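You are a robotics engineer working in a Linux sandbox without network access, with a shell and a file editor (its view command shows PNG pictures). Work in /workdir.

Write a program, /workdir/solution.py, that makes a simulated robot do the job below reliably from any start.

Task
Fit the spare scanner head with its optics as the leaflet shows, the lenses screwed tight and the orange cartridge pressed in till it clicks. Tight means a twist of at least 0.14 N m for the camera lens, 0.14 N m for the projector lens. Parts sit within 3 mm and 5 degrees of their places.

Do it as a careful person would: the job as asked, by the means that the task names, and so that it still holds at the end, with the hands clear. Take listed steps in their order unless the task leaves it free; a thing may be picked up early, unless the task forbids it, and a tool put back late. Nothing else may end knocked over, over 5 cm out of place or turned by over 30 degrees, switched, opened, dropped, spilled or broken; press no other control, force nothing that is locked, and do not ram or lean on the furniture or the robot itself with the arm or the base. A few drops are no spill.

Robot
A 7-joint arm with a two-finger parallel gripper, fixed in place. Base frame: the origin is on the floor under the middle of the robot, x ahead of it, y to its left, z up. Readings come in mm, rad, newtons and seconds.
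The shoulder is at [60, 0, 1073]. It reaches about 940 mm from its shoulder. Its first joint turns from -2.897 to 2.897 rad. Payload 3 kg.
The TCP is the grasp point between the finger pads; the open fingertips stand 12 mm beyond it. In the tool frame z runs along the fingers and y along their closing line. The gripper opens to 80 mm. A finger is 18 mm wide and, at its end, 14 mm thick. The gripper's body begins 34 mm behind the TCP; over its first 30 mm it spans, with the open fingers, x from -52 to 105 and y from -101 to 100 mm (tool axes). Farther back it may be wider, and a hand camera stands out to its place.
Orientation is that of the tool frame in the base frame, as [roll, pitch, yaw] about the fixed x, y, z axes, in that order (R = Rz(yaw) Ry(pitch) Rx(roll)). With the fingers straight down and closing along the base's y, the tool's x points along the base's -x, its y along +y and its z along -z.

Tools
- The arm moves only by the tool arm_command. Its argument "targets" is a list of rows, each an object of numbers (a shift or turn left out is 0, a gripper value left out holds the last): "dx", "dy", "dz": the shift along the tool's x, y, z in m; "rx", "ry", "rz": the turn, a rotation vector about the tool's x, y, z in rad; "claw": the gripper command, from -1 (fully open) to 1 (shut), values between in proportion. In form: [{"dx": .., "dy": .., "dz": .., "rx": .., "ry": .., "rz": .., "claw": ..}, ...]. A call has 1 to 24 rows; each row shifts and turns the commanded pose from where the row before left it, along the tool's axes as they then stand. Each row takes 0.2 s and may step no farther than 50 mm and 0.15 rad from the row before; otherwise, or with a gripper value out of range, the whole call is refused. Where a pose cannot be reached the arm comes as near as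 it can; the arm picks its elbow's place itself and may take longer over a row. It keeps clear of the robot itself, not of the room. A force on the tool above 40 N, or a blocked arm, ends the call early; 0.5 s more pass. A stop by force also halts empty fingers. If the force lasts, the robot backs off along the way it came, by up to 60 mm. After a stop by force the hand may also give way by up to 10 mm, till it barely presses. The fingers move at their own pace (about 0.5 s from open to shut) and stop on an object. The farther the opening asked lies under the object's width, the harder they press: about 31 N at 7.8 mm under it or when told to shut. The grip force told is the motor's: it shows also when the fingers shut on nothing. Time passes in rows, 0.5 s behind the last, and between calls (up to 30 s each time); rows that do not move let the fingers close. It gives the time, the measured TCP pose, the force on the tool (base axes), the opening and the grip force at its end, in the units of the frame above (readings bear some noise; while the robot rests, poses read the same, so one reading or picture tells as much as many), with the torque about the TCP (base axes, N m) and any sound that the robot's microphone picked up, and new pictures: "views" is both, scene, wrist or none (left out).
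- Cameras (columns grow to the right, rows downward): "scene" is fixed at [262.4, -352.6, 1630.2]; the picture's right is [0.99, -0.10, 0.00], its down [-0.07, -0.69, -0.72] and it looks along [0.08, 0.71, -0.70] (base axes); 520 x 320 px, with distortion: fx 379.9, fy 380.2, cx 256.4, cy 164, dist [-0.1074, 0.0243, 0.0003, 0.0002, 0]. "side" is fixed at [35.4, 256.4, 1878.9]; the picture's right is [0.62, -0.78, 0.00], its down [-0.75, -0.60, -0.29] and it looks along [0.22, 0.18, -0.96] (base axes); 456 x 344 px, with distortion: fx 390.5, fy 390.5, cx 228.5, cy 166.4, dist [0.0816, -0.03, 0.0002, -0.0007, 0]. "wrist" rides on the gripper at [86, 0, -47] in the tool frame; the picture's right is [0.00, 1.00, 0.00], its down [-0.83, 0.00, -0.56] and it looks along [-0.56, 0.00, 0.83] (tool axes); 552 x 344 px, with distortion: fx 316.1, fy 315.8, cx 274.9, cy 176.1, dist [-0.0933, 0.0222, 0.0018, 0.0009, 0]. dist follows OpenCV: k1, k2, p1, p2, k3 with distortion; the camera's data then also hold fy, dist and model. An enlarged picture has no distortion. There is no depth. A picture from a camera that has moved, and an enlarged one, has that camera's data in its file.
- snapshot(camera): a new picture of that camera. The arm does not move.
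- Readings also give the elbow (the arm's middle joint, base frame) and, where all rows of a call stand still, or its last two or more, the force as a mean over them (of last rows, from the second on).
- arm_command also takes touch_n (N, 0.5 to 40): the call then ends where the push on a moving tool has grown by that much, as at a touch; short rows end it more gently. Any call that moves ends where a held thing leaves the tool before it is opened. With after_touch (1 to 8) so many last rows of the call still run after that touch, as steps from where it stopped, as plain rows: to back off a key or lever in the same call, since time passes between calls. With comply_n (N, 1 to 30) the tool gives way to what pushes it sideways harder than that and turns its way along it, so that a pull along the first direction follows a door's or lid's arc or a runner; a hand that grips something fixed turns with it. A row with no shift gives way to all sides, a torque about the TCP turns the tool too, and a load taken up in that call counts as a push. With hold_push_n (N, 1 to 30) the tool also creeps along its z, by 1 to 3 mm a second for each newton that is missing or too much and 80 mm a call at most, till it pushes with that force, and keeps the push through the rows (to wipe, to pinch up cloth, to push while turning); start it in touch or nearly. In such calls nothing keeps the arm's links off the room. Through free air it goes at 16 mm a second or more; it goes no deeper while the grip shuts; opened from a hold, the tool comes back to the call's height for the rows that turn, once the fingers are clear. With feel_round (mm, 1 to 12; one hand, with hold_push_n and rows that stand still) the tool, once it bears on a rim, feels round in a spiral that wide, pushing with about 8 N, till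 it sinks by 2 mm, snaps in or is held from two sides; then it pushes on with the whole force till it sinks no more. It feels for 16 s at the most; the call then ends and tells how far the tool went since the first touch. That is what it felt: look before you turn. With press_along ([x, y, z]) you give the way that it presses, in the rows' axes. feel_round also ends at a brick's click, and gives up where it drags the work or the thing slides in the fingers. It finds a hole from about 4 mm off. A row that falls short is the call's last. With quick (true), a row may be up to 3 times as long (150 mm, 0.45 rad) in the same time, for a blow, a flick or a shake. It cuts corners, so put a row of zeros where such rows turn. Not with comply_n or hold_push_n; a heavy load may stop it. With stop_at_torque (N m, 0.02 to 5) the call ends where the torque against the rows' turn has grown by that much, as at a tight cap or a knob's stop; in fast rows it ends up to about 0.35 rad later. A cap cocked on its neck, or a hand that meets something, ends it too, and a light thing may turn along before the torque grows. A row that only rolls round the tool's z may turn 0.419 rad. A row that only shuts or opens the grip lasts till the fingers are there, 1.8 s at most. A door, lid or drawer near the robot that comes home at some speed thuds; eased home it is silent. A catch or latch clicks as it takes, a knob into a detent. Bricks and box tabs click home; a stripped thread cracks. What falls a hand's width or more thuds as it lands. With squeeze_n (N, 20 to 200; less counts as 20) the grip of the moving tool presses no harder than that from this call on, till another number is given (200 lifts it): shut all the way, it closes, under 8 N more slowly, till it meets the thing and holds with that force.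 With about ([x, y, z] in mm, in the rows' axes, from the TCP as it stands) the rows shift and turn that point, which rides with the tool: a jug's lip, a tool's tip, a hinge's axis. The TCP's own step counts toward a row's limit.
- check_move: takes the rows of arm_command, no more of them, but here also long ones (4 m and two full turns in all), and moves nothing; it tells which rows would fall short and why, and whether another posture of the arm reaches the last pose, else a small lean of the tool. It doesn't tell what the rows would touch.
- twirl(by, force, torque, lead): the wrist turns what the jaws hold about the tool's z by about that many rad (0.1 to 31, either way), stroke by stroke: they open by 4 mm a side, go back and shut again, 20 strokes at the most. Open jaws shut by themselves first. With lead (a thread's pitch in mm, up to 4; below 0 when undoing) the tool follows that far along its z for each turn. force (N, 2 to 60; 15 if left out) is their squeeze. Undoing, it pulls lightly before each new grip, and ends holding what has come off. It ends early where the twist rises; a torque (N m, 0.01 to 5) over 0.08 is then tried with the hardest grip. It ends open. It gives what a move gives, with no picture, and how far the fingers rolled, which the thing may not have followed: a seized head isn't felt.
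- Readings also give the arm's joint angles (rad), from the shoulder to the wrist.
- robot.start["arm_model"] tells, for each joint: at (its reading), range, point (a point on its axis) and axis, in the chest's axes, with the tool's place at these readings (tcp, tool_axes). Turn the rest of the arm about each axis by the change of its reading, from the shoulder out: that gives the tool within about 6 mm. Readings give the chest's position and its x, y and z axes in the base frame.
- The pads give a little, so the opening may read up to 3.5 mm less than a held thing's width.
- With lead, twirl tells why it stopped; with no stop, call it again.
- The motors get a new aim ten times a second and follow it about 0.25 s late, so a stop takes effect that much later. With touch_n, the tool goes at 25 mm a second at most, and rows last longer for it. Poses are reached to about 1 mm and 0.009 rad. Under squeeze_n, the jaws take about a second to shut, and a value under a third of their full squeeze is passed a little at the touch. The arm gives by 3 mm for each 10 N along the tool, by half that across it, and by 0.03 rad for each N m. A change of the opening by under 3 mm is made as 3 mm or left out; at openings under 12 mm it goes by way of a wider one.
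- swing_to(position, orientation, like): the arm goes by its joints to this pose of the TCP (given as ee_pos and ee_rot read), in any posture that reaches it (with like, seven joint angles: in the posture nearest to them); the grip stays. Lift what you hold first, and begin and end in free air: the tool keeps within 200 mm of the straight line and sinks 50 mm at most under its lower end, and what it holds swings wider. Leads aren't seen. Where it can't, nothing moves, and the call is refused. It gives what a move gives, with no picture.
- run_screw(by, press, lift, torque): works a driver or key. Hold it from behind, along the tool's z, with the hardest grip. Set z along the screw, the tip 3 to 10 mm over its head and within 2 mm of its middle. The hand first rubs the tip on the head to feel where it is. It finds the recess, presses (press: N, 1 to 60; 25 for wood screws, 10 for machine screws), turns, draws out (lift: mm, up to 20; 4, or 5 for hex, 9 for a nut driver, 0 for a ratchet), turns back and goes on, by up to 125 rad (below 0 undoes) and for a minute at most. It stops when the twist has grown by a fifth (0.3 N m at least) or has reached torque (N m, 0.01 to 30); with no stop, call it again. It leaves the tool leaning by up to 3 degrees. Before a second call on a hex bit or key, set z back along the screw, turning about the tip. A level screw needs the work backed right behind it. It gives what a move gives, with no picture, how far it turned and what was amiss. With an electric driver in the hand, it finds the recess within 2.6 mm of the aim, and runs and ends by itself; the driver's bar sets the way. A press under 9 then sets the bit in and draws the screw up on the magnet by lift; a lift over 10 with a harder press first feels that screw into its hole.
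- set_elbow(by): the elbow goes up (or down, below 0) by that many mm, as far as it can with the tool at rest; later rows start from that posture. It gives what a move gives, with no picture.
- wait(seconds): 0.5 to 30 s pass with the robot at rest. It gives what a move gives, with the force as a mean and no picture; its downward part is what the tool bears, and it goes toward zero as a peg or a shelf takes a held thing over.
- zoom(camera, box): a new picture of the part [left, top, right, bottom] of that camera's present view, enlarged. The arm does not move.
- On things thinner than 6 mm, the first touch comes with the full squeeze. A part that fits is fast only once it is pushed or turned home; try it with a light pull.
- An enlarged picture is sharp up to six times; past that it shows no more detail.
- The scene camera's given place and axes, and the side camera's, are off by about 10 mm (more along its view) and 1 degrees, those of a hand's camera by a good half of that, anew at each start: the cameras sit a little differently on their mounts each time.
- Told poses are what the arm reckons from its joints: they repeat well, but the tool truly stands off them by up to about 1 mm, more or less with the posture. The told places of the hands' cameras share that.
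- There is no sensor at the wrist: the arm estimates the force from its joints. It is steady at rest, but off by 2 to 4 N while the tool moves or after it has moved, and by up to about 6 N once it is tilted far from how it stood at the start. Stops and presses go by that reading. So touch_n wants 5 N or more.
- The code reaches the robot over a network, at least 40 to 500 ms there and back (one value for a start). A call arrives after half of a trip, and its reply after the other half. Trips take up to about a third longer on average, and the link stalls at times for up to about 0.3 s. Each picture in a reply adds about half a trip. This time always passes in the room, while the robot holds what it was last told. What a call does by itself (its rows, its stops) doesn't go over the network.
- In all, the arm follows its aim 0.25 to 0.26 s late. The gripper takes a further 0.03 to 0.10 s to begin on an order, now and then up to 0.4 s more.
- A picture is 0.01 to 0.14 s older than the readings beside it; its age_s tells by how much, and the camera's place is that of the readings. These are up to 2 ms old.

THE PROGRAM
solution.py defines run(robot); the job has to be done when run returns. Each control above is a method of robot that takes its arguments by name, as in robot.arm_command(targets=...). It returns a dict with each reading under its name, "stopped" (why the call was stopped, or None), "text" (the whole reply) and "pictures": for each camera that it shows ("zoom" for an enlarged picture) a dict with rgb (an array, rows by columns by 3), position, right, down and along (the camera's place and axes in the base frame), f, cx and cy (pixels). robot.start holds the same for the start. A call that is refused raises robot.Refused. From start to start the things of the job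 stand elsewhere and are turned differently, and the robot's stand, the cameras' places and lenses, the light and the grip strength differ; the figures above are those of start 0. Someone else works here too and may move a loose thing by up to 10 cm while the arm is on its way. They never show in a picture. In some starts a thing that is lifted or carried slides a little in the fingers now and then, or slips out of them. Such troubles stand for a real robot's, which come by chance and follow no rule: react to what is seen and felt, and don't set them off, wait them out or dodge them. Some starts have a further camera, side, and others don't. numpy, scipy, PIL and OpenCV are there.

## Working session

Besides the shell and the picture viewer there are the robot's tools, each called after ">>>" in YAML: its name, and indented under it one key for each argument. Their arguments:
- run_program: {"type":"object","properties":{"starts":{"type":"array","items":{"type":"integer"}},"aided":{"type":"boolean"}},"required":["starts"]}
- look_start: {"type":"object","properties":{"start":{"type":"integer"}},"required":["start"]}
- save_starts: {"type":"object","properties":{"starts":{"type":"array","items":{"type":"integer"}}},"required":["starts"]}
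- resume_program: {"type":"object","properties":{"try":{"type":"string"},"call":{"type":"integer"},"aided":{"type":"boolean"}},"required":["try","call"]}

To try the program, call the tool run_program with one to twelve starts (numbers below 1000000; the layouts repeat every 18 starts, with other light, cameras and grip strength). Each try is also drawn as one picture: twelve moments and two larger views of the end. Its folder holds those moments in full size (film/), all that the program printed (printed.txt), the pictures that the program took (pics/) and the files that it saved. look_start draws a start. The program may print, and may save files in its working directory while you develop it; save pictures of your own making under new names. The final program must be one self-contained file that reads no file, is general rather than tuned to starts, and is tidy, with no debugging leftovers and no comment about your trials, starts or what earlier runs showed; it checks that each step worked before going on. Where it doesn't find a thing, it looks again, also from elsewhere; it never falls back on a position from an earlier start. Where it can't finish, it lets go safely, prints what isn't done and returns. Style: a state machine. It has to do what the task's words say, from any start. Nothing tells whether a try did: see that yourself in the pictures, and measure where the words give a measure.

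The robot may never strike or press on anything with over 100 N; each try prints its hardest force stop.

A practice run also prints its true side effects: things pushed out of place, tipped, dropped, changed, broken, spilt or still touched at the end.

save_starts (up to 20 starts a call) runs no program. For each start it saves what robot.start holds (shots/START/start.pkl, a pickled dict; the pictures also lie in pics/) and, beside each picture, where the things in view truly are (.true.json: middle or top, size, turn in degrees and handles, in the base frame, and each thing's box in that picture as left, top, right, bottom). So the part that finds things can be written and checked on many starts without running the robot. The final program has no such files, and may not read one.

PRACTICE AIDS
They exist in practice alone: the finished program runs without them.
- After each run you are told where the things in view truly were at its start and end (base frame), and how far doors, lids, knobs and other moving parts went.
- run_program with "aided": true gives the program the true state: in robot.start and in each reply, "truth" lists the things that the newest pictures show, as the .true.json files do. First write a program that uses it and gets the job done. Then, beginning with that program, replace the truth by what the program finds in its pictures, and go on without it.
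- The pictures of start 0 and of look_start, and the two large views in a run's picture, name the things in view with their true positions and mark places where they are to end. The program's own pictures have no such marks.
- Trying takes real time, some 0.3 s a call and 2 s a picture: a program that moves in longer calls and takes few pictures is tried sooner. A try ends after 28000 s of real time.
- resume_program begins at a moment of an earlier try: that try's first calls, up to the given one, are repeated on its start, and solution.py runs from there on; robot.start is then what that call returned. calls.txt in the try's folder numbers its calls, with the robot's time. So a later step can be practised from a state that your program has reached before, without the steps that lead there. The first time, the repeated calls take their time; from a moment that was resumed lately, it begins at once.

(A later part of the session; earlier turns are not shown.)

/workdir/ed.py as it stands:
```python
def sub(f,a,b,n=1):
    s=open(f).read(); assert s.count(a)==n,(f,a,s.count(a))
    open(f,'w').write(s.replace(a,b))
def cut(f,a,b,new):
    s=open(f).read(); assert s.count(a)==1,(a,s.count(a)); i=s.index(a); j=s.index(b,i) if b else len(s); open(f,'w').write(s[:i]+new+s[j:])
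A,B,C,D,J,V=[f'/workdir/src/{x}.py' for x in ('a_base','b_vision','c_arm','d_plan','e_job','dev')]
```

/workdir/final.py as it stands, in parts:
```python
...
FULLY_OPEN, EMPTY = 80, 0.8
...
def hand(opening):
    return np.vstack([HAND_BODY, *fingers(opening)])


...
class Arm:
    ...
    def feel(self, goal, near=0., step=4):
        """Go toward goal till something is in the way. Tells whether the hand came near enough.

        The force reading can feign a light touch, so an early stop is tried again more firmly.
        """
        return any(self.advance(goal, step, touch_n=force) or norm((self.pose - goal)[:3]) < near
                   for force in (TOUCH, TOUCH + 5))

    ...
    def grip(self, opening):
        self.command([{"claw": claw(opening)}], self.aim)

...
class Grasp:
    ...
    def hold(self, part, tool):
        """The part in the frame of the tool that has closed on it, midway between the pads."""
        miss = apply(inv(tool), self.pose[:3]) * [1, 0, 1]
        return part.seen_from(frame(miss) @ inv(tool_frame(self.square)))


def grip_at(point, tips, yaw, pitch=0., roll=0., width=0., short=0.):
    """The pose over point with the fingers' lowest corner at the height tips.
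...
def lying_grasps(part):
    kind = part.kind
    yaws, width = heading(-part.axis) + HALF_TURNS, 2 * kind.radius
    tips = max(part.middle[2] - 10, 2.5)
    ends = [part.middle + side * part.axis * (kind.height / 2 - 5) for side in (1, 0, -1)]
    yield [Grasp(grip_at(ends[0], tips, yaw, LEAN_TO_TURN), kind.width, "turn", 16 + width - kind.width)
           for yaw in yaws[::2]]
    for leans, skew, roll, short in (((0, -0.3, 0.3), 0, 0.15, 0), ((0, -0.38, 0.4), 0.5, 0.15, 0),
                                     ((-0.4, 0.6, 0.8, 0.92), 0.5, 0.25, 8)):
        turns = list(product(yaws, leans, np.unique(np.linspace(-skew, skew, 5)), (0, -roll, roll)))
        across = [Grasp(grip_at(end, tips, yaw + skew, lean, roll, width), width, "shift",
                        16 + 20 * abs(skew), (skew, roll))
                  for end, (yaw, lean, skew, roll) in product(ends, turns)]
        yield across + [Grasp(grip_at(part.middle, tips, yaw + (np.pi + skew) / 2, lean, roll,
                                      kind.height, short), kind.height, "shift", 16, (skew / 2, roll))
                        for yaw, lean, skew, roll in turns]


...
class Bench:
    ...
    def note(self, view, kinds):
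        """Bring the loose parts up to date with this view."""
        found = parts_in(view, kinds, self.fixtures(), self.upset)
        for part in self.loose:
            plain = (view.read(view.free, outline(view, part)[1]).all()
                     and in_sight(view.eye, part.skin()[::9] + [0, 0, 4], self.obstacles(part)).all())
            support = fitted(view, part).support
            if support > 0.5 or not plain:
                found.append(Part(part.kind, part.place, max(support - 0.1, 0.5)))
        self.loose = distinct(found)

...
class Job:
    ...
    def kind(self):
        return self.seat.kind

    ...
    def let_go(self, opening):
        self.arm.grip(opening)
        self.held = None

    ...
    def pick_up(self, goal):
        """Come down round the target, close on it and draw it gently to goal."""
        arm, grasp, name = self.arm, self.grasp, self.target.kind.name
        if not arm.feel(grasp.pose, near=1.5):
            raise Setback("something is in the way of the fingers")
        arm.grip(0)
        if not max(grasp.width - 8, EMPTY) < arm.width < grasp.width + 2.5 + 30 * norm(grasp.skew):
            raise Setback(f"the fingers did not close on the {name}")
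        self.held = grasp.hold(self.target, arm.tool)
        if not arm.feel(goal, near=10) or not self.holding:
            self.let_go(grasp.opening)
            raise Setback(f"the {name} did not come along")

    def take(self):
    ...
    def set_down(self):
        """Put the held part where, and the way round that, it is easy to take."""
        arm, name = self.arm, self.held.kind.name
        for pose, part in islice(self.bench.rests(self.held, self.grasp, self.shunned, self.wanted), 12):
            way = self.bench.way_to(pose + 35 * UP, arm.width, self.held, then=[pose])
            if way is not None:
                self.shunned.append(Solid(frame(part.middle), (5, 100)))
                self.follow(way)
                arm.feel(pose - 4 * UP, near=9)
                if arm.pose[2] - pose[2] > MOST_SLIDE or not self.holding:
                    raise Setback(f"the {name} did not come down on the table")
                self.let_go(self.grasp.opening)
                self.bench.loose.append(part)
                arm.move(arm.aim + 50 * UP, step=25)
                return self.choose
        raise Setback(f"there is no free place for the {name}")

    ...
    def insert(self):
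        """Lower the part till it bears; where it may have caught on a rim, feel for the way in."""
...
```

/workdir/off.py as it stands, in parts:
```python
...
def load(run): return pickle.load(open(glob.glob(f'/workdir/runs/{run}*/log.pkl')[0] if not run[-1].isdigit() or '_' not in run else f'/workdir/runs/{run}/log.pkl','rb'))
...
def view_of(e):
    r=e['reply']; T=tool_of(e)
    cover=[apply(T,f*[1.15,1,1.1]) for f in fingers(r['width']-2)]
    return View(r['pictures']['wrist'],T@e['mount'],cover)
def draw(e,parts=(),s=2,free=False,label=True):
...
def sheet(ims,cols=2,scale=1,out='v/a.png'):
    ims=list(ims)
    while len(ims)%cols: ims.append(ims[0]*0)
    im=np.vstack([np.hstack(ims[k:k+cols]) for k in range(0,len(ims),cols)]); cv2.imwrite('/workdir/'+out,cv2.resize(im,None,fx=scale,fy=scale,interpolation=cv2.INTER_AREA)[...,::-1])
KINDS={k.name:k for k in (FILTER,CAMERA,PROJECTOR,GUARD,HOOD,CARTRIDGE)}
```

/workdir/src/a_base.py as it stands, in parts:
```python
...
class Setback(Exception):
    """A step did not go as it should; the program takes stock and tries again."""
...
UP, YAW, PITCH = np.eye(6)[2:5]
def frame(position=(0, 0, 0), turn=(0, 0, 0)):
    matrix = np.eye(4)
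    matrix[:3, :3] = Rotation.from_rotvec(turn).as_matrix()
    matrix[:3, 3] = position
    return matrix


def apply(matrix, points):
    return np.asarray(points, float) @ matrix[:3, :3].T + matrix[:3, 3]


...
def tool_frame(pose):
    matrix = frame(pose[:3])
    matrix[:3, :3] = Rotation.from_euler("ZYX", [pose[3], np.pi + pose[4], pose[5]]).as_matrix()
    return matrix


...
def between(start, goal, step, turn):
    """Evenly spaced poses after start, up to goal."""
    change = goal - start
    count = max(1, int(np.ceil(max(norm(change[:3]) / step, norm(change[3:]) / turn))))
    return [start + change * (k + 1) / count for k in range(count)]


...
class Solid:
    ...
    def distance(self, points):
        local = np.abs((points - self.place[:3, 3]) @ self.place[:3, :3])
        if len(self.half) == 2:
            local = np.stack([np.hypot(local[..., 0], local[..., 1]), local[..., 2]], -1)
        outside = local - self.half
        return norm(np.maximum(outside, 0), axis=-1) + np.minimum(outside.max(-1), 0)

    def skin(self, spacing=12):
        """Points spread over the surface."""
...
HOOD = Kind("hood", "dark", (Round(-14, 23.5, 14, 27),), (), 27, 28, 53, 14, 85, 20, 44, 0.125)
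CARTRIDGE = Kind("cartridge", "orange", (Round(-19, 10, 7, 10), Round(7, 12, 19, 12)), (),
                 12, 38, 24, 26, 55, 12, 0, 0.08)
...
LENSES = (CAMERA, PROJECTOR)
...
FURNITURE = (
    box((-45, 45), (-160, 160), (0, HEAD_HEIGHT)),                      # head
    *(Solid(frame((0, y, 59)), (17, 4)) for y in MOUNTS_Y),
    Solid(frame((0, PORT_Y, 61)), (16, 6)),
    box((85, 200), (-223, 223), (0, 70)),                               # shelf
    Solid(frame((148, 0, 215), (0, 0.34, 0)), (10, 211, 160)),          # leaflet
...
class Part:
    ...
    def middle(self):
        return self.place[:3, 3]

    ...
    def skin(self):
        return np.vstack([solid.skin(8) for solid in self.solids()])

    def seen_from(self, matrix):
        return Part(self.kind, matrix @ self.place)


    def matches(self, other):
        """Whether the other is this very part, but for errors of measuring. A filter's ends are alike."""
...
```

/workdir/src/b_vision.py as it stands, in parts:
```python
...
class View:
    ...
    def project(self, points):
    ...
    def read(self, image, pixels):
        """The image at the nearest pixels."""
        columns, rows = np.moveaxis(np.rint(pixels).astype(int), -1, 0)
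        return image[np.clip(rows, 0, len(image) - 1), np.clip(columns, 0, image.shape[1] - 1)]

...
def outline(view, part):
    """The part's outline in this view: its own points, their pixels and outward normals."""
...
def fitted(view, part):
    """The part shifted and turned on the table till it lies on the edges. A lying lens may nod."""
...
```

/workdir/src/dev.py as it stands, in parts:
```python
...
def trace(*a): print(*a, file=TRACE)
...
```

View /workdir/v/a.png

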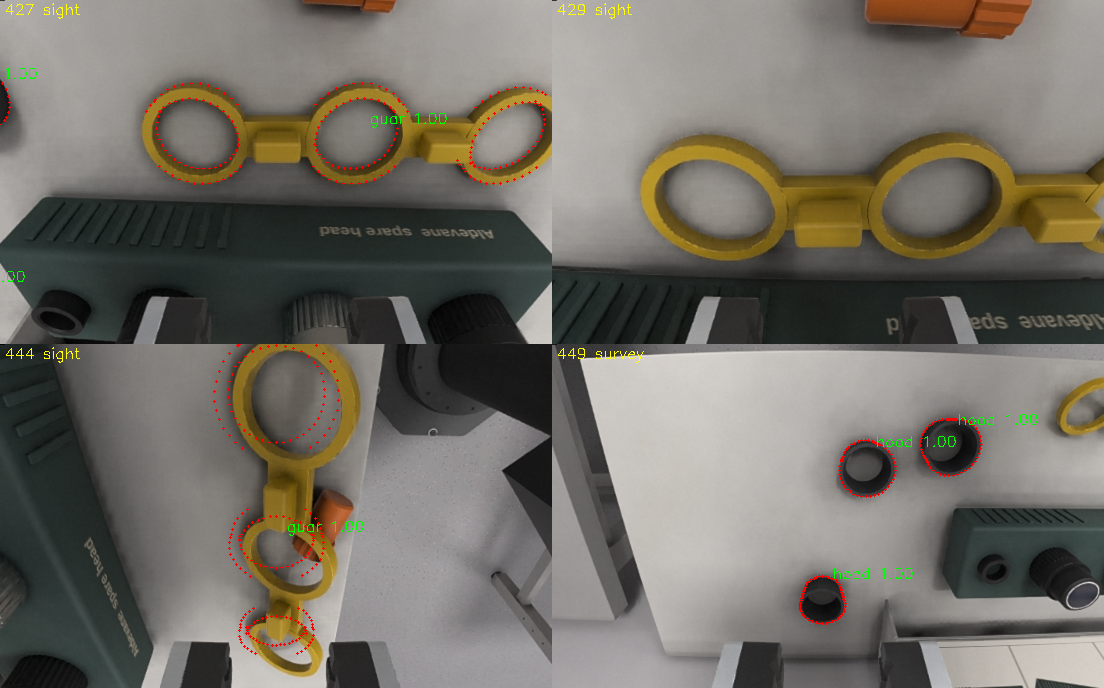

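```bash
cd /workdir && python3 - <<'E'
from off import *
L=load('026_start7')
prev=None
for e in L:
    c=[(p[:3,3].round(),p[:3,2].round(2)) for k,p in e['loose'] if k=='cartridge']
    if e['n']<430: print(e['n'],e['state'],e['step'],c,[apply(inv(e['bench']),t['centre']).round() for t in e['reply'].get('truth',[]) if t['name'][:3]=='dry'])
E
```

```text
3 find_head 0 [] [array([-182.,    4.,   11.])]
9 calibrate 0 [] [array([-173.,   23.,   10.])]
11 calibrate 0 [] [array([-173.,   23.,   10.])]
13 calibrate 0 [] [array([-173.,   23.,   10.])]
15 calibrate 0 [] [array([-173.,   23.,   10.])]
17 calibrate 0 [] [array([-173.,   23.,   10.])]
19 calibrate 0 [] [array([-173.,   23.,   10.])]
21 calibrate 0 [] [array([-173.,   23.,   10.])]
23 calibrate 0 [] [array([-173.,   23.,   10.])]
28 survey 0 [] [array([-171.,   22.,   10.])]
32 survey 0 [] [array([-171.,   22.,   10.])]
36 survey 0 [(array([-171.,   22.,   12.]), array([-0.01,  1.  ,  0.08]))] [array([-171.,   22.,   10.])]
40 sight 0 [(array([-171.,   22.,   12.]), array([-0.01,  1.  ,  0.08]))] [array([-171.,   22.,   10.])]
42 sight 0 [(array([-171.,   22.,   12.]), array([-0.01,  1.  ,  0.08]))] [array([-171.,   22.,   10.])]
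60 sight 1 [(array([-171.,   22.,   12.]), array([-0.01,  1.  ,  0.08]))] [array([-171.,   22.,   10.])]
62 sight 1 [] [array([-171.,   22.,   10.])]
82 sight 2 [] [array([-171.,   22.,   10.])]
84 sight 2 [] [array([-171.,   22.,   10.])]
97 sight 2 [] [array([-171.,   22.,   10.])]
99 sight 2 [] [array([-171.,   22.,   10.])]
119 sight 3 [] [array([-171.,   22.,   10.])]
121 sight 3 [] [array([-171.,   22.,   10.])]
128 bring 3 [] [array([-171.,   22.,   10.])]
142 survey 3 [] [array([-171.,   22.,   10.])]
146 survey 3 [] [array([-171.,   22.,   10.])]
150 survey 3 [(array([-171.,   22.,   12.]), array([-0.01,  1.  ,  0.08]))] [array([-171.,   22.,   10.])]
154 sight 3 [(array([-171.,   22.,   12.]), array([-0.01,  1.  ,  0.08]))] [array([-171.,   22.,   10.])]
156 sight 3 [] [array([-171.,   22.,   10.])]
172 sight 3 [] [array([-171.,   22.,   10.])]
174 sight 3 [] [array([-171.,   22.,   10.])]
190 sight 3 [] [array([-171.,   22.,   10.])]
192 sight 3 [] [array([-171.,   22.,   10.])]
259 sight 4 [] [array([-171.,   22.,   10.])]
261 sight 4 [] [array([-171.,   22.,   10.])]
343 sight 5 [] [array([-171.,   22.,   10.])]
345 sight 5 [] [array([-171.,   22.,   10.])]
427 sight 6 [] [array([-171.,   22.,   10.])]
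429 sight 6 [] [array([-171.,   22.,   10.])]
```

```bash
cd /workdir && python3 - <<'E'
from off import *
L=load('026_start7')
es=[e for e in L if e['n'] in (60,154)]
ims=[]
for e in es:
    v=view_of(e)
    for k,p in e['loose']:
        if k=='cartridge':
            part=Part(CARTRIDGE,p); px=outline(v,part)[1]
            print(px.min(0),px.max(0),v.read(v.free,px).all(),fitted(v,part).support, apply(inv(v.camera),part.middle))
    ims.append(draw(e,[Part(KINDS[k],p) for k,p in e['loose']],s=1))
sheet(ims)
E
```

```text
Traceback (most recent call last):
  File "<stdin>", line 10, in <module>
ValueError: zero-size array to reduction operation minimum which has no identity
```

View /workdir/v/a.png

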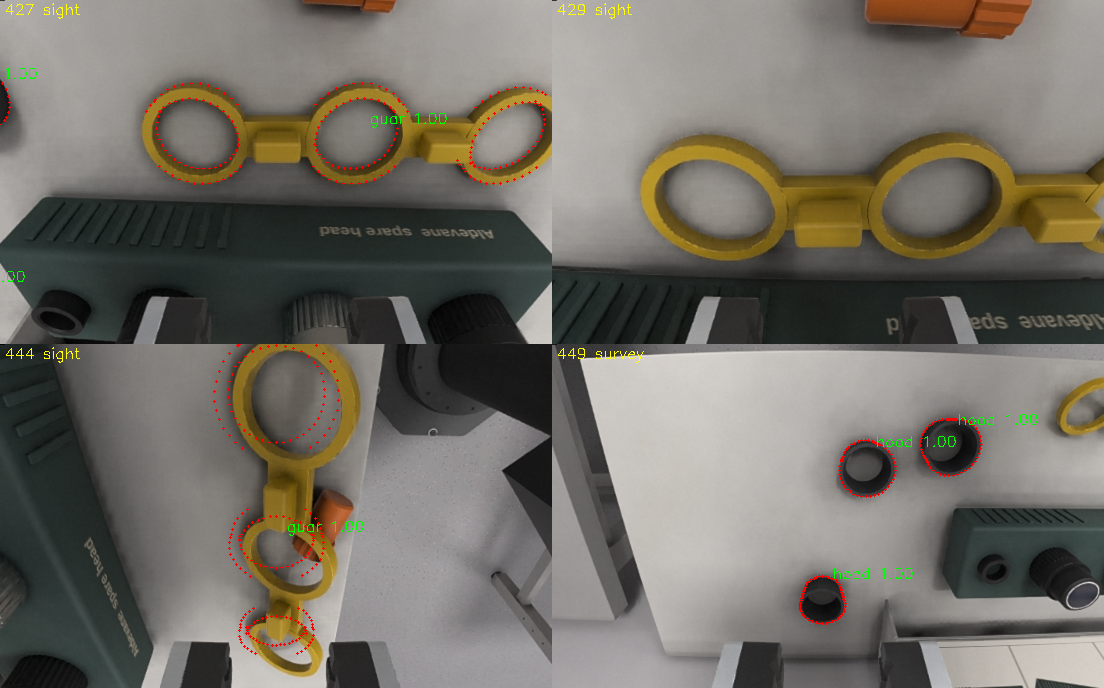

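```bash
cd /workdir && cp -r src src_v5 && python3 - <<'E'
from ed import *
sub(D,"""            plain = (view.read(view.free, outline(view, part)[1]).all()
""","""            plain = (view.read(view.free, view.project(part.skin())).all()
""")
sub(D,"""    ends = [part.middle + side * part.axis * (kind.height / 2 - 5) for side in (1, 0, -1)]
""","""    end_tips = part.middle[2] + 13 if kind is HOOD else tips      # the pads would slip into an open tube
    ends = [part.middle + side * part.axis * (kind.height / 2 - 5) for side in (1, 0, -1)]
""")
sub(D,"grip_at(part.middle, tips, yaw + (np.pi + skew) / 2, lean, roll,","grip_at(part.middle, end_tips, yaw + (np.pi + skew) / 2, lean, roll,")
sub(J,"""        arm, grasp, name = self.arm, self.grasp, self.target.kind.name
        if not arm.feel(grasp.pose, near=1.5):
            raise Setback("something is in the way of the fingers")
        arm.grip(0)
        if not max(grasp.width - 8, EMPTY) < arm.width < grasp.width + 2.5 + 30 * norm(grasp.skew):
            raise Setback(f"the fingers did not close on the {name}")
        self.held = grasp.hold(self.target, arm.tool)
        if not arm.feel(goal, near=10) or not self.holding:
            self.let_go(grasp.opening)
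            raise Setback(f"the {name} did not come along")
""","""        arm, grasp, kind = self.arm, self.grasp, self.target.kind
        if not arm.feel(grasp.pose, near=1.5):
            raise Setback("something is in the way of the fingers")
        arm.grip(0)
        if kind in LENSES and grasp.width == kind.width and abs(arm.width - 2 * kind.radius) < 3:
            grasp.width, grasp.purpose = 2 * kind.radius, "shift"       # caught by its thick end
        if not max(grasp.width - 8, EMPTY) < arm.width < grasp.width + 2.5 + 30 * norm(grasp.skew):
            self.let_go(grasp.opening)
            raise Setback(f"the fingers did not close on the {kind.name}")
        self.held = grasp.hold(self.target, arm.tool)
        if not arm.feel(goal, near=10) or not self.holding:
            self.let_go(grasp.opening)
            raise Setback(f"the {kind.name} did not come along")
""")
sub(J,"arm.feel(pose - 4 * UP, near=9)","arm.feel(pose - 12 * UP, near=17)")
sub(A,"""        return Part(self.kind, matrix @ self.place)


    def matches""","""        return Part(self.kind, matrix @ self.place)

    def matches""")
E
cat runs/026_start0/*.txt 2>/dev/null | grep -i -n "leaflet" | head; ls runs/026_start0; awk '/^  #/{ if (match($0,/\[[-0-9. ]+\|/)) { split(substr($0,RSTART+1,RLENGTH-2),a," "); if (a[1]>40) print } }' runs/026_start0/trace.txt | cut -c1-160 | head -40
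```

```text
calls.txt
film
film.png
log.pkl
pics
printed.txt
solution.py
trace.txt
  #58 t89 n6 [73.2 343.6 145.5 | 0.078 0.004 -0.006] F[1.4, -0.2, 0.2] Tz-0.29 w41.0 q7 0.76   
  #59 t90 n1 [74.0 344.8 118.4 | 0.080 -0.002 -0.002] F[0.4, 0.4, 1.7] Tz-0.19 w41.0 q7 0.77   
  #60 t91 n1 [74.1 344.2 118.1 | 0.080 -0.002 0.000] F[0.5, 0.4, 1.7] Tz-0.2 w41.0 q7 0.77 {'views': 'wrist'}  
  #61 t94 n2 [73.0 343.8 57.9 | 0.078 -0.002 0.000] F[0.1, 1.2, 2.4] Tz-0.08 w41.0 q7 0.79   
  #62 t94 n1 [72.8 343.9 58.2 | 0.080 -0.002 0.000] F[0.4, 0.9, 1.7] Tz-0.13 w41.0 q7 0.79 {'views': 'wrist'}  
  #63 t97 n10 [73.1 343.9 22.8 | 0.080 -0.002 0.000] F[1.3, 0.9, 2.2] Tz-0.13 w41.0 q7 0.79 {'touch_n': 8}  
  #64 t98 n1 [72.9 343.9 22.7 | 0.080 -0.002 0.000] F[1.4, 0.7, 2.2] Tz-0.13 w24.3 q7 0.79   
  #65 t101 n12 [72.6 343.8 66.6 | 0.080 -0.002 0.000] F[1.9, 1.2, -0.1] Tz-0.06 w24.3 q7 0.78 {'touch_n': 8}  
  #67 t103 n1 [72.2 344.1 101.3 | 0.080 -0.002 0.000] F[0.6, -1.7, 1.7] Tz-0.12 w24.3 q7 0.79   
  #81 t125 n11 [66.3 478.7 147.1 | -0.008 -0.201 -0.006] F[2.1, 0.3, 0.2] Tz-0.19 w41.3 q7 1.05   
  #82 t126 n1 [66.7 478.5 113.9 | -0.009 -0.201 -0.006] F[0.4, 0.8, 1.2] Tz-0.16 w41.3 q7 1.07   
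  #83 t126 n1 [66.7 478.4 113.8 | -0.008 -0.201 -0.006] F[0.6, 0.8, 1.5] Tz-0.16 w41.3 q7 1.07 {'views': 'wrist'}  
  #84 t128 n2 [78.2 479.0 55.1 | 0.001 -0.197 -0.004] F[0.6, -0.7, 2.6] Tz-0.3 w41.3 q7 1.04   
  #85 t129 n1 [78.2 478.4 54.6 | 0.001 -0.197 -0.004] F[0.6, -0.7, 2.3] Tz-0.15 w41.3 q7 1.04 {'views': 'wrist'}  
  #86 t132 n10 [85.0 478.1 18.9 | 0.003 -0.203 0.004] F[1.3, 1.0, 2.0] Tz-0.23 w41.3 q7 1.03 {'touch_n': 8}  
  #87 t133 n1 [85.2 477.9 18.8 | 0.003 -0.203 0.004] F[1.7, 0.8, 1.8] Tz-0.18 w24.0 q7 1.03   
  #88 t136 n12 [80.0 478.8 63.3 | 0.001 -0.202 0.004] F[1.6, -0.6, -0.3] Tz-0.19 w24.0 q7 1.04 {'touch_n': 8}  
  #404 t631 n2 [51.9 -249.1 151.6 | 1.361 -0.002 -0.002] F[1.5, -0.7, 1.0] Tz-0.19 w68.8 q7 -1.63   
  #405 t632 n1 [51.3 -248.8 120.7 | 1.361 -0.002 0.002] F[0.5, -0.4, 2.3] Tz-0.42 w68.8 q7 -1.62   
  #406 t632 n1 [51.3 -248.5 120.2 | 1.361 -0.002 0.002] F[0.9, -0.7, 2.5] Tz-0.28 w68.8 q7 -1.61 {'views': 'wrist'}  
  #407 t634 n2 [52.4 -250.2 62.3 | 1.354 0.000 0.006] F[1.3, -0.7, 3.7] Tz-0.15 w68.8 q7 -1.60   
  #408 t635 n1 [51.3 -249.7 61.8 | 1.354 0.002 0.006] F[0.6, -0.9, 2.8] Tz-0.23 w68.8 q7 -1.60 {'views': 'wrist'}  
  #409 t638 n10 [51.8 -249.7 26.2 | 1.362 0.002 0.004] F[1.5, 0.1, 2.5] Tz-0.22 w68.8 q7 -1.59 {'touch_n': 8}  
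  #410 t640 n1 [51.8 -249.8 26.2 | 1.362 0.002 0.004] F[1.4, 0.2, 2.6] Tz-0.22 w52.5 q7 -1.59   
  #411 t643 n12 [51.7 -249.6 70.4 | 1.356 -0.002 0.000] F[0.5, 0.6, 0.1] Tz-0.4 w52.5 q7 -1.60 {'touch_n': 8}  
  #461 t733 n11 [85.8 -341.7 185.0 | 0.001 0.002 -0.006] F[0.1, 0.0, 1.8] Tz-0.11 w68.8 q7 -0.68   
  #462 t734 n2 [86.0 -342.0 121.9 | -0.001 -0.002 -0.002] F[1.5, -1.2, 2.3] Tz-0.17 w68.8 q7 -0.71   
  #463 t735 n1 [85.7 -341.9 121.8 | -0.001 -0.002 0.001] F[1.3, -1.1, 2.0] Tz-0.21 w68.8 q7 -0.71 {'views': 'wrist'}  
  #464 t740 n2 [85.5 -341.8 62.3 | -0.001 -0.000 -0.002] F[0.3, 0.9, 2.5] Tz-0.08 w68.8 q7 -0.75   
  #465 t741 n1 [85.6 -341.7 62.4 | -0.001 -0.000 -0.002] F[0.3, 0.6, 2.4] Tz-0.08 w68.8 q7 -0.75 {'views': 'wrist'}  
  #466 t743 n10 [86.6 -341.9 26.1 | -0.001 -0.000 0.001] F[0.1, 0.6, 3.8] Tz-0.18 w68.8 q7 -0.76 {'touch_n': 8}  
  #467 t745 n1 [87.1 -341.7 26.7 | -0.001 0.003 0.002] F[0.3, 1.0, 3.0] Tz-0.22 w52.5 q7 -0.76   
  #468 t748 n12 [86.8 -341.4 70.6 | -0.001 0.003 0.002] F[0.3, -0.5, 0.8] Tz-0.09 w52.5 q7 -0.73 {'touch_n': 8}  
  #470 t749 n2 [86.7 -340.8 146.7 | -0.001 0.005 0.002] F[0.2, 1.1, 1.0] Tz-0.19 w52.5 q7 -0.70   
```

```bash
cd /workdir && python3 - <<'E'
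from off import *
L=load('026_start0')
last=None
for e in L:
    for t in e['reply'].get('truth',[]):
        if 'leaf' in t['name'] or 'sheet' in t['name']:
            c=np.array(t['centre'])
            if last is None or norm(c-last)>0.5: print(e['n'],e['state'],e['step'],t['name'],c,apply(inv(e['bench']),c),t.get('tilt'),t.get('size'))
            last=c; ln=e['n']
    
E
python3 - <<'E'
import sys; sys.path.insert(0,'/workdir')
from off import *
L=load('026_start0')
print([e['n'] for e in L if any('leaf' in t['name'] for t in e['reply'].get('truth',[]))])
E
```

```text
3 find_head 0 leaflet [478. 499. 958.] [168.33  -7.59 218.  ] 0 [420.0, 110.0, 297.0]
483 survey 9 leaflet [477. 506. 958.] [145.02   4.47 217.7 ] 0 [420.0, 110.0, 297.0]
[3, 9, 11, 13, 15, 17, 19, 21, 23, 28, 32, 36, 40, 42, 60, 62, 98, 100, 120, 122, 129, 135, 139, 143, 147, 149, 222, 224, 307, 309, 384, 386, 406, 408, 415, 427, 431, 435, 439, 443, 445, 463, 465, 483, 487, 491, 495, 499, 503, 507, 511, 515, 519, 523, 527, 531, 535, 539, 543, 547, 551, 555, 559, 563, 567, 571, 575, 580, 584, 588, 592, 594, 596, 600, 604, 608, 612, 614, 616, 621, 625, 629, 633, 638, 642, 646, 650, 654, 658, 662, 669, 671, 691, 693, 708, 710, 728, 730, 747, 749, 766, 768, 775, 788, 792, 796, 800, 802]
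```

```bash
cd /workdir && awk '/#465 /,/#484 /' runs/026_start0/trace.txt | cut -c1-200; python3 - <<'E'
from off import *
L=load('026_start0')
es=[e for e in L if e['n'] in (465,483,487,491)]
sheet([draw(e,s=1) for e in es])
E
```

```text
  #465 t741 n1 [85.6 -341.7 62.4 | -0.001 -0.000 -0.002] F[0.3, 0.6, 2.4] Tz-0.08 w68.8 q7 -0.75 {'views': 'wrist'}  
      truth lens hood [  85.7 -341.8   13.7] 0 
   track True 1.0 [-0.04  0.4   0.  ]
   target hood [  86.61 -341.18   14.  ] [0. 0. 1.] fit [  86.61 -341.18   26.      0.      0.      0.  ] 53 16
== take step 8 cpu 114
  #466 t743 n10 [86.6 -341.9 26.1 | -0.001 -0.000 0.001] F[0.1, 0.6, 3.8] Tz-0.18 w68.8 q7 -0.76 {'touch_n': 8}  
  #467 t745 n1 [87.1 -341.7 26.7 | -0.001 0.003 0.002] F[0.3, 1.0, 3.0] Tz-0.22 w52.5 q7 -0.76   
  #468 t748 n12 [86.8 -341.4 70.6 | -0.001 0.003 0.002] F[0.3, -0.5, 0.8] Tz-0.09 w52.5 q7 -0.73 {'touch_n': 8}  
   held [ 0.49  0.   12.7 ] [-0.  0. -1.]
== bring step 8 cpu 114
  #469 check every row is in reach
  #470 t749 n2 [86.7 -340.8 146.7 | -0.001 0.005 0.002] F[0.2, 1.1, 1.0] Tz-0.19 w52.5 q7 -0.70   
  #471 t752 n9 [0.8 25.0 147.1 | -0.003 0.004 0.002] F[2.7, -1.1, 3.2] Tz-0.1 w52.5 q7 0.01   
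   goal [  0.49  25.   111.7    0.     0.     0.  ]
== insert step 8 cpu 114
  #472 t755 n10 [0.6 25.3 112.2 | 0.000 0.003 0.002] F[1.2, -0.6, 3.1] Tz-0.05 w52.5 q7 -0.04 {'touch_n': 8} row 10: the force on the tool changed by as much as was asked; t 
  #473 t756 n1 [1.3 24.5 111.9 | 0.000 0.003 0.002] F[0.9, -0.2, 2.7] Tz-0.31 w62.7 q7 -0.04   
== probe step 8 cpu 114
  #474 check every row is in reach
  #475 t757 n1 [0.2 24.6 152.9 | -0.004 -0.002 0.002] F[1.8, 0.2, 2.2] Tz-0.18 w62.7 q7 0.03   
  #476 t758 n1 [0.8 24.5 152.9 | -0.002 -0.001 0.002] F[1.8, 0.7, 2.4] Tz-0.08 w62.7 q7 0.03   
  #477 t759 n1 [1.8 24.9 152.9 | -0.002 -0.001 0.002] F[1.7, 0.5, 2.8] Tz-0.16 w43.5 q7 0.03   
  #478 t761 n9 [0.4 25.3 125.3 | -0.002 -0.001 -0.000] F[0.9, -0.1, 4.3] Tz-0.08 w43.5 q7 -0.01 {'touch_n': 8} row 9: the force on the tool changed by as much as was asked; th 
== next_step step 8 cpu 114
  #479 t762 n3 [0.1 24.8 185.6 | -0.002 -0.003 0.002] F[1.2, 0.1, 1.4] Tz-0.19 w43.5 q7 0.09   
== choose step 9 cpu 114
== survey step 9 cpu 114
  #480 check every row is in reach
  #481 t764 n2 [-0.1 25.0 270.1 | -0.002 -0.003 0.002] F[0.8, 1.1, 1.4] Tz-0.31 w43.5 q7 0.18   
  #482 t767 n8 [-103.8 -300.5 269.7 | 0.004 0.146 -0.002] F[1.3, 1.4, 1.4] Tz-0.34 w43.5 q7 -0.40   
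  #483 t768 n1 [-103.8 -300.5 269.7 | 0.004 0.146 -0.002] F[1.4, 1.5, 1.3] Tz-0.34 w43.5 q7 -0.40 {'views': 'wrist'}  
      truth drying cartridge [-111.4 -282.3   10.7] 85 
  #484 check every row is in reach
```

View /workdir/v/a.png

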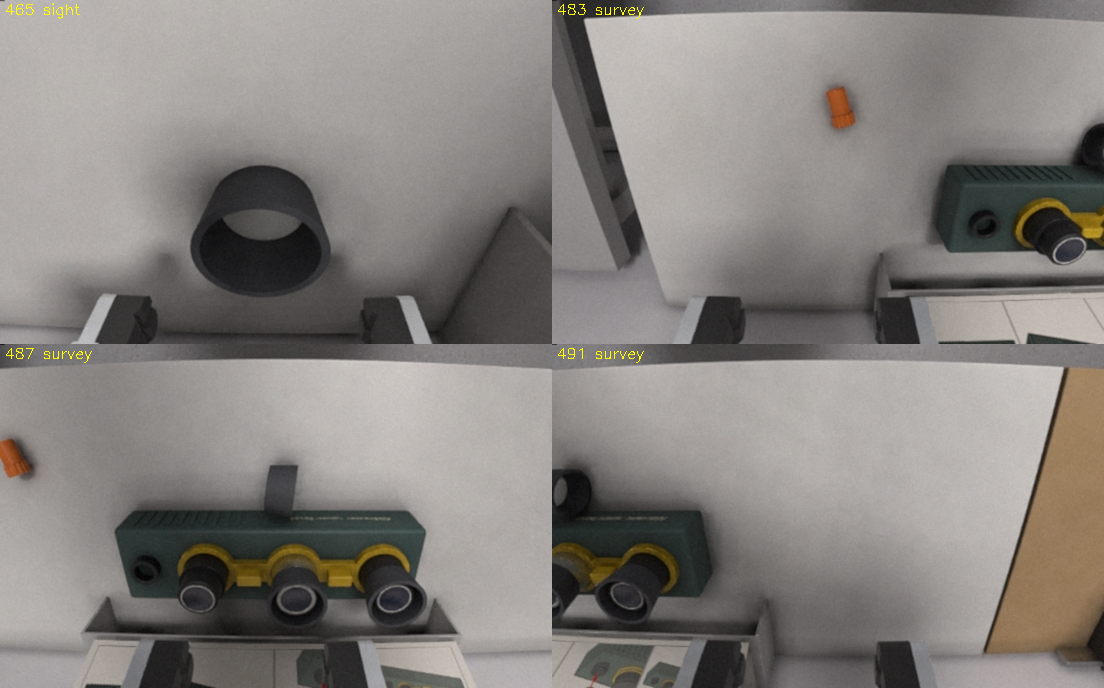

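```bash
cd /workdir && python3 - <<'E'
from off import *
import os
for d in sorted(glob.glob('runs/0[12]*_start*/log.pkl')):
    try: L=pickle.load(open(d,'rb'))
    except Exception as ex: continue
    if not L: continue
    B=L[-1]['bench']; last=None; out=[]
    for e in L:
        for t in e['reply'].get('truth',[]):
            if t['name']=='leaflet':
                c=apply(inv(B),t['centre'])
                if last is None or norm(c-last)>1.5: out.append((e['n'],c.round(0).tolist()))
                last=c
    if len(out)>1: print(d,out)
print(out)
E
```

```text
Traceback (most recent call last):
  File "<stdin>", line 7, in <module>
KeyError: 'bench'
```

```bash
cd /workdir && python3 - <<'E'
from off import *
import os
n=0
for d in sorted(glob.glob('runs/0[12]*_start*/log.pkl')):
    try: L=pickle.load(open(d,'rb'))
    except Exception as ex: continue
    if not L or 'bench' not in L[-1]: continue
    B=L[-1]['bench']; last=None; out=[]
    for e in L:
        for t in e['reply'].get('truth',[]):
            if t['name']=='leaflet':
                c=apply(inv(B),t['centre'])
                if last is None or norm(c-last)>1.5: out.append((e['n'],c.round(0).tolist()))
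                last=c
    n+=1
    if len(out)>1: print(d,out)
print(n,out)
E
```

```text
runs/014_start0/log.pkl [(3, [141.0, -1.0, 218.0]), (344, [144.0, -1.0, 218.0])]
runs/014_start3/log.pkl [(3, [141.0, 0.0, 218.0]), (307, [145.0, 0.0, 218.0])]
runs/014_start4/log.pkl [(3, [140.0, 1.0, 217.0]), (326, [143.0, 1.0, 217.0])]
runs/014_start7/log.pkl [(3, [141.0, 0.0, 218.0]), (318, [143.0, 0.0, 218.0])]
runs/015_start16/log.pkl [(3, [141.0, 1.0, 218.0]), (310, [144.0, 1.0, 218.0])]
runs/016_start29/log.pkl [(3, [141.0, 0.0, 218.0]), (263, [142.0, -1.0, 218.0])]
runs/019_start34/log.pkl [(3, [141.0, 0.0, 218.0]), (489, [142.0, -3.0, 218.0])]
runs/019_start39/log.pkl [(3, [141.0, 0.0, 218.0]), (441, [145.0, 5.0, 218.0])]
runs/025_start9/log.pkl [(3, [141.0, -0.0, 218.0]), (484, [144.0, -0.0, 218.0])]
runs/026_start0/log.pkl [(3, [141.0, -1.0, 218.0]), (483, [145.0, 4.0, 218.0])]
runs/026_start12/log.pkl [(3, [140.0, -1.0, 218.0]), (366, [143.0, 0.0, 218.0])]
59 [(3, [141.0, 0.0, 218.0])]
```

```bash
cd /workdir && python3 - <<'E'
from off import *
import re
for run,n in (('019_start34',489),('019_start39',441),('025_start9',484),('026_start12',366)):
    L=load(run); prev=max(e['n'] for e in L if e['n']<n and any(t['name']=='leaflet' for t in e['reply'].get('truth',[])))
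    print('=====',run,prev,n)
    for l in open(f'runs/{run}/trace.txt'):
        m=re.match(r'  #(\d+) t',l)
        if m and prev<=int(m[1])<=n: print(l[:110].rstrip())
E
```

```text
===== 019_start34 471 489
  #471 t685 n1 [-83.9 -325.6 50.2 | 2.323 -0.380 0.004] F[-1.2, -0.8, 1.0] Tz0.03 w39.6 q7 -3.38 {'views': 'wr
  #472 t688 n9 [-93.4 -316.0 17.0 | 2.314 -0.382 -0.004] F[-0.4, -0.6, 0.5] Tz0.14 w39.6 q7 -3.40 {'touch_n':
  #473 t689 n1 [-93.3 -316.0 17.1 | 2.314 -0.381 -0.004] F[-0.3, -1.0, 0.7] Tz0.14 w22.4 q7 -3.40
  #474 t692 n12 [-86.6 -322.4 60.3 | 2.314 -0.381 -0.004] F[-0.1, -0.5, -1.7] Tz-0.08 w22.4 q7 -3.37 {'touch_n
  #476 t693 n1 [-86.6 -322.0 68.8 | 2.314 -0.382 -0.004] F[-0.7, -1.5, -1.5] Tz-0.14 w22.4 q7 -3.37
  #477 t698 n22 [-117.1 -284.8 70.7 | -0.133 0.928 0.022] F[0.7, 0.2, -1.3] Tz-0.03 w22.4 q7 -0.93  row 22: th
  #478 t700 n3 [-116.4 -283.9 130.2 | -0.131 0.927 0.020] F[0.8, 1.4, -3.2] Tz0.09 w22.4 q7 -0.97
  #480 t701 n2 [-149.9 -239.6 131.0 | -0.315 1.045 -0.002] F[-0.6, -0.5, 0.4] Tz-0.07 w22.4 q7 -0.87
  #481 t702 n2 [-149.8 -240.6 69.3 | -0.314 1.044 -0.004] F[-0.5, 0.3, -0.5] Tz0.08 w22.4 q7 -0.83
  #482 t706 n10 [-162.5 -241.9 45.7 | -0.323 1.037 -0.002] F[0.5, -0.1, -0.7] Tz0.0 w22.4 q7 -0.82 {'touch_n':
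  #483 t708 n5 [-164.2 -241.9 36.7 | -0.323 1.037 0.000] F[-0.3, -0.7, -0.2] Tz0.05 w22.4 q7 -0.81 {'touch_n':
  #484 t709 n1 [-164.2 -242.0 36.7 | -0.323 1.037 0.000] F[-0.5, -0.7, -0.1] Tz0.03 w39.6 q7 -0.81
  #485 t710 n2 [-164.7 -242.0 86.8 | -0.323 1.035 -0.002] F[-1.2, -0.9, -2.1] Tz0.04 w39.6 q7 -0.83
  #487 t712 n2 [-165.1 -242.1 133.4 | -0.323 1.033 0.001] F[-0.2, 0.1, -1.8] Tz0.12 w39.6 q7 -0.86
  #488 t715 n8 [-153.6 -238.2 132.7 | 0.004 0.000 0.002] F[0.9, -0.6, -1.4] Tz-0.06 w39.6 q7 -1.44
  #489 t716 n1 [-153.7 -238.4 132.8 | 0.002 0.002 0.003] F[0.3, -0.6, -1.8] Tz-0.04 w39.6 q7 -1.43 {'views': '
===== 019_start39 428 441
  #428 t593 n1 [90.0 -294.0 56.7 | 0.450 -0.300 -0.149] F[0.1, -0.8, -1.0] Tz0.04 w53.7 q7 -1.68 {'views': 'wr
  #429 t596 n10 [96.6 -284.8 23.2 | 0.450 -0.300 -0.149] F[0.5, 0.0, -0.1] Tz0.21 w53.7 q7 -1.69 {'touch_n': 8
  #430 t598 n1 [96.7 -284.7 22.9 | 0.452 -0.300 -0.149] F[-0.1, -0.3, 0.8] Tz0.14 w37.4 q7 -1.70
  #431 t601 n12 [92.2 -290.6 65.3 | 0.453 -0.300 -0.149] F[0.4, -0.3, -1.1] Tz-0.17 w37.4 q7 -1.67 {'touch_n':
  #433 t602 n4 [-0.6 -360.6 65.5 | 0.963 -0.305 -0.004] F[-0.2, 0.7, -0.4] Tz-0.23 w37.4 q7 -2.31
  #434 t603 n1 [0.2 -361.3 58.3 | 0.959 -0.304 -0.004] F[0.0, -0.3, -0.1] Tz-0.03 w37.4 q7 -2.31
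  #435 t606 n10 [0.6 -359.7 23.9 | 0.959 -0.304 -0.004] F[0.5, -1.7, 1.9] Tz0.15 w37.4 q7 -2.33 {'touch_n': 8}
  #436 t607 n1 [0.6 -359.7 23.9 | 0.959 -0.304 -0.004] F[0.6, -1.6, 0.7] Tz0.16 w54.4 q7 -2.33
  #437 t608 n2 [0.1 -359.8 73.5 | 0.958 -0.302 -0.002] F[0.2, -0.1, -1.1] Tz-0.06 w54.4 q7 -2.29
  #439 t609 n1 [-0.4 -360.1 105.4 | 0.958 -0.303 -0.002] F[-0.1, -0.9, -0.6] Tz-0.08 w40.5 q7 -2.25
  #440 t613 n12 [-39.4 -331.3 105.3 | -0.611 -0.384 -0.001] F[-0.4, -0.5, -1.3] Tz0.12 w40.5 q7 -1.06
  #441 t613 n1 [-39.5 -331.4 105.3 | -0.609 -0.384 0.002] F[-0.3, -0.4, -1.2] Tz0.1 w40.5 q7 -1.06 {'views': '
===== 025_start9 465 484
  #465 t971 n1 [-151.4 -78.2 63.2 | 1.572 0.004 0.000] F[-1.2, 1.3, 1.8] Tz-0.1 w27.6 q7 -1.87 {'views': 'wris
  #466 t974 n10 [-150.7 -78.5 27.2 | 1.571 -0.003 0.004] F[-1.6, 2.0, 2.6] Tz-0.03 w27.6 q7 -1.95 {'touch_n':
  #467 t975 n1 [-150.8 -78.6 27.4 | 1.571 -0.003 0.002] F[-2.7, 1.5, 3.5] Tz-0.07 w11.6 q7 -1.95
  #468 t978 n12 [-151.0 -79.0 71.8 | 1.571 -0.002 0.004] F[-1.0, 1.4, -0.6] Tz-0.04 w11.6 q7 -1.85 {'touch_n':
  #470 t979 n2 [-151.6 -79.0 150.0 | 1.571 0.000 -0.001] F[-2.2, 0.3, -0.7] Tz-0.03 w11.6 q7 -1.66
  #471 t981 n4 [-2.4 -20.3 149.7 | 1.572 0.000 0.077] F[-1.5, 0.0, 1.6] Tz-0.08 w11.6 q7 -1.68
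  #472 t984 n18 [-2.5 -20.3 111.5 | 1.571 0.000 0.075] F[-2.3, 0.0, 1.0] Tz-0.12 w11.6 q7 -1.72 {'touch_n': 8}
  #473 t1005 n3 [0.7 -19.1 81.3 | 1.563 -0.007 0.014] F[-14.2, -12.0, 10.3] Tz0.31 w11.6 q7 -1.70 {'hold_push_
  #474 t1006 n1 [0.7 -19.3 81.2 | 1.566 -0.007 0.012] F[-1.3, -0.5, 0.9] Tz0.04 w21.6 q7 -1.70
  #476 t1008 n2 [4.4 -20.6 147.4 | 1.557 -0.009 0.025] F[-1.2, 0.0, 1.6] Tz0.01 w21.6 q7 -1.65
  #477 t1008 n1 [0.6 -18.6 151.5 | 1.571 0.004 0.079] F[-1.2, 1.3, 0.2] Tz0.08 w21.6 q7 -1.65
  #478 t1009 n1 [0.7 -18.6 151.6 | 1.571 0.004 0.077] F[-1.0, 1.1, -0.1] Tz0.08 w0.0 q7 -1.64
  #479 t1014 n17 [1.4 -19.1 91.3 | 1.571 0.004 0.077] F[-2.0, 1.4, 4.4] Tz0.03 w0.0 q7 -1.69 {'touch_n': 8} ro
  #480 t1015 n3 [1.2 -18.9 150.7 | 1.571 0.004 0.081] F[-1.0, 0.4, 1.5] Tz-0.09 w0.0 q7 -1.64
  #482 t1018 n6 [-110.5 -232.7 149.6 | 1.880 -0.384 0.005] F[-3.3, 0.9, 2.4] Tz-0.14 w70.0 q7 -2.60
  #483 t1018 n1 [-110.6 -232.9 116.8 | 1.880 -0.386 0.006] F[-3.1, 0.8, 3.8] Tz0.03 w70.0 q7 -2.65
  #484 t1020 n1 [-111.3 -233.8 116.7 | 1.880 -0.384 0.005] F[-3.1, 0.1, 3.2] Tz0.03 w70.0 q7 -2.65 {'views': '
===== 026_start12 349 366
  #349 t680 n1 [-106.8 -147.7 80.8 | -0.080 -0.379 0.002] F[-0.6, -0.7, 1.1] Tz-0.04 w61.9 q7 -1.43 {'views':
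  #350 t683 n10 [-92.8 -148.7 47.9 | -0.080 -0.379 0.002] F[-1.5, -0.4, 1.5] Tz-0.08 w61.9 q7 -1.56 {'touch_n'
  #351 t685 n1 [-92.8 -148.6 48.0 | -0.080 -0.379 0.002] F[-1.6, -0.4, 1.6] Tz-0.07 w45.4 q7 -1.56
  #352 t688 n11 [-100.9 -148.0 90.4 | -0.080 -0.380 0.002] F[-0.4, -0.6, -1.0] Tz0.05 w45.4 q7 -1.33 {'touch_n
  #354 t692 n6 [-96.3 -214.0 90.2 | 0.276 0.267 0.002] F[-0.2, -1.6, -0.4] Tz-0.01 w45.4 q7 -0.84
  #355 t694 n0 [-95.6 -214.1 90.6 | 0.276 0.265 0.002] F[1.6, -0.7, 0.1] Tz-0.1 w45.4 q7 -0.70 {'by': 300}
  #356 t696 n6 [-89.8 -279.5 89.9 | 0.641 0.923 0.004] F[0.9, 1.6, 0.6] Tz-0.14 w45.4 q7 -0.81
  #357 t697 n0 [-89.9 -279.8 90.3 | 0.639 0.922 0.004] F[0.2, 1.5, 0.5] Tz-0.12 w45.4 q7 -0.69 {'by': 300}
  #358 t699 n1 [-89.3 -280.3 65.9 | 0.641 0.916 -0.002] F[-0.4, -0.3, -0.3] Tz0.11 w45.4 q7 -0.67
  #359 t702 n10 [-89.1 -279.7 28.5 | 0.641 0.920 -0.001] F[0.7, 3.0, 3.3] Tz-0.24 w45.2 q7 -0.65 {'touch_n': 8
  #360 t704 n1 [-89.2 -279.8 28.4 | 0.641 0.920 -0.002] F[0.8, 1.6, 0.3] Tz-0.21 w62.3 q7 -0.65
  #361 t705 n2 [-90.1 -280.1 76.9 | 0.643 0.918 -0.002] F[1.5, 1.5, 1.0] Tz-0.25 w62.3 q7 -0.68
  #363 t706 n1 [-90.2 -280.3 115.4 | 0.643 0.918 -0.002] F[-0.7, 0.0, -1.6] Tz-0.05 w62.3 q7 -0.70
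  #364 t709 n5 [-120.9 -303.5 115.1 | 0.641 0.272 -0.002] F[0.0, -0.6, -1.1] Tz0.02 w62.3 q7 -0.95
  #365 t711 n5 [-151.7 -326.0 115.7 | 0.643 -0.382 0.001] F[0.2, 0.0, -0.1] Tz0.04 w62.3 q7 -1.84
  #366 t712 n1 [-152.3 -326.9 115.5 | 0.640 -0.384 -0.002] F[-0.6, -0.5, 1.4] Tz-0.02 w62.3 q7 -1.84 {'views':
```

```bash
cd /workdir && python3 - <<'E'
from off import *
leaf=FURNITURE[-2]
def show(poses,op,held=None):
    for p in poses:
        p=np.array(p,float); pts=apply(tool_frame(p),hand(op)); d=leaf.distance(pts); k=d.argmin()
        print(p,round(d.min(),1),hand(op)[k], '' if held is None else round(leaf.distance(apply(tool_frame(p),held.skin())).min(),1))
h=Part(HOOD,frame((0,0,12.7),(np.pi,0,0)))
show(between(np.r_[86.7,-340.8,146.7,0,0,0],np.r_[0.8,25,147,0,0,0],25,1)[:9],52,h)
show([[96.6,-284.8,23.2,0.45,-0.3,-0.149],[92.2,-290.6,65.3,0.453,-0.3,-0.149]],53)
show([[-2.5,-20.3,111.5,1.571,0,0.075],[0.7,-19.1,81.3,1.563,-0.007,0.014]],12)
E
ls runs/026_start0/film runs/026_start0/pics | head -30; ls start0/pics
```

```text
[  81.33 -317.94  146.72    0.      0.      0.  ] 24.2 [-19. 101. -34.] 82.1
[  75.96 -295.07  146.74    0.      0.      0.  ] 28.6 [-19.    87.53 -34.  ] 61.4
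[  70.59 -272.21  146.76    0.      0.      0.  ] 33.6 [-19.    74.07 -34.  ] 42.2
[  65.22 -249.35  146.77    0.      0.      0.  ] 28.0 [-52.  12. -40.] 26.6
[  59.86 -226.49  146.79    0.      0.      0.  ] 15.1 [-52.  12. -40.] 18.7
[  54.49 -203.62  146.81    0.      0.      0.  ] 19.7 [-52.   0. -40.] 21.3
[  49.12 -180.76  146.83    0.      0.      0.  ] 24.8 [-52. -12. -40.] 26.4
[  43.75 -157.9   146.85    0.      0.      0.  ] 29.9 [-52. -12. -40.] 31.5
[  38.38 -135.04  146.87    0.      0.      0.  ] 34.9 [-52. -12. -40.] 36.5
[  96.6  -284.8    23.2     0.45   -0.3    -0.15] 17.6 [-19.    74.07 -34.  ] 
[  92.2  -290.6    65.3     0.45   -0.3    -0.15] 36.5 [-19.    74.07 -34.  ] 
[ -2.5  -20.3  111.5    1.57   0.     0.07] 18.6 [  19. -101.  -34.] 
[  0.7  -19.1   81.3    1.56  -0.01   0.01] 1.2 [ -19. -101.  -34.] 
runs/026_start0/film:
00_0s.png
01_48s.png
02_84s.png
03_136s.png
04_214s.png
05_341s.png
06_472s.png
07_650s.png
08_800s.png
09_988s.png
10_1157s.png
11_1418s.png

runs/026_start0/pics:
000_scene.json
000_scene.png
000_side.json
000_side.png
000_wrist.json
000_wrist.png
003_wrist.json
003_wrist.png
011_wrist.json
011_wrist.png
013_wrist.json
013_wrist.png
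016_wrist.json
016_wrist.png
018_wrist.json
000_scene.json
000_scene.png
000_side.json
000_side.png
000_wrist.json
000_wrist.png
```

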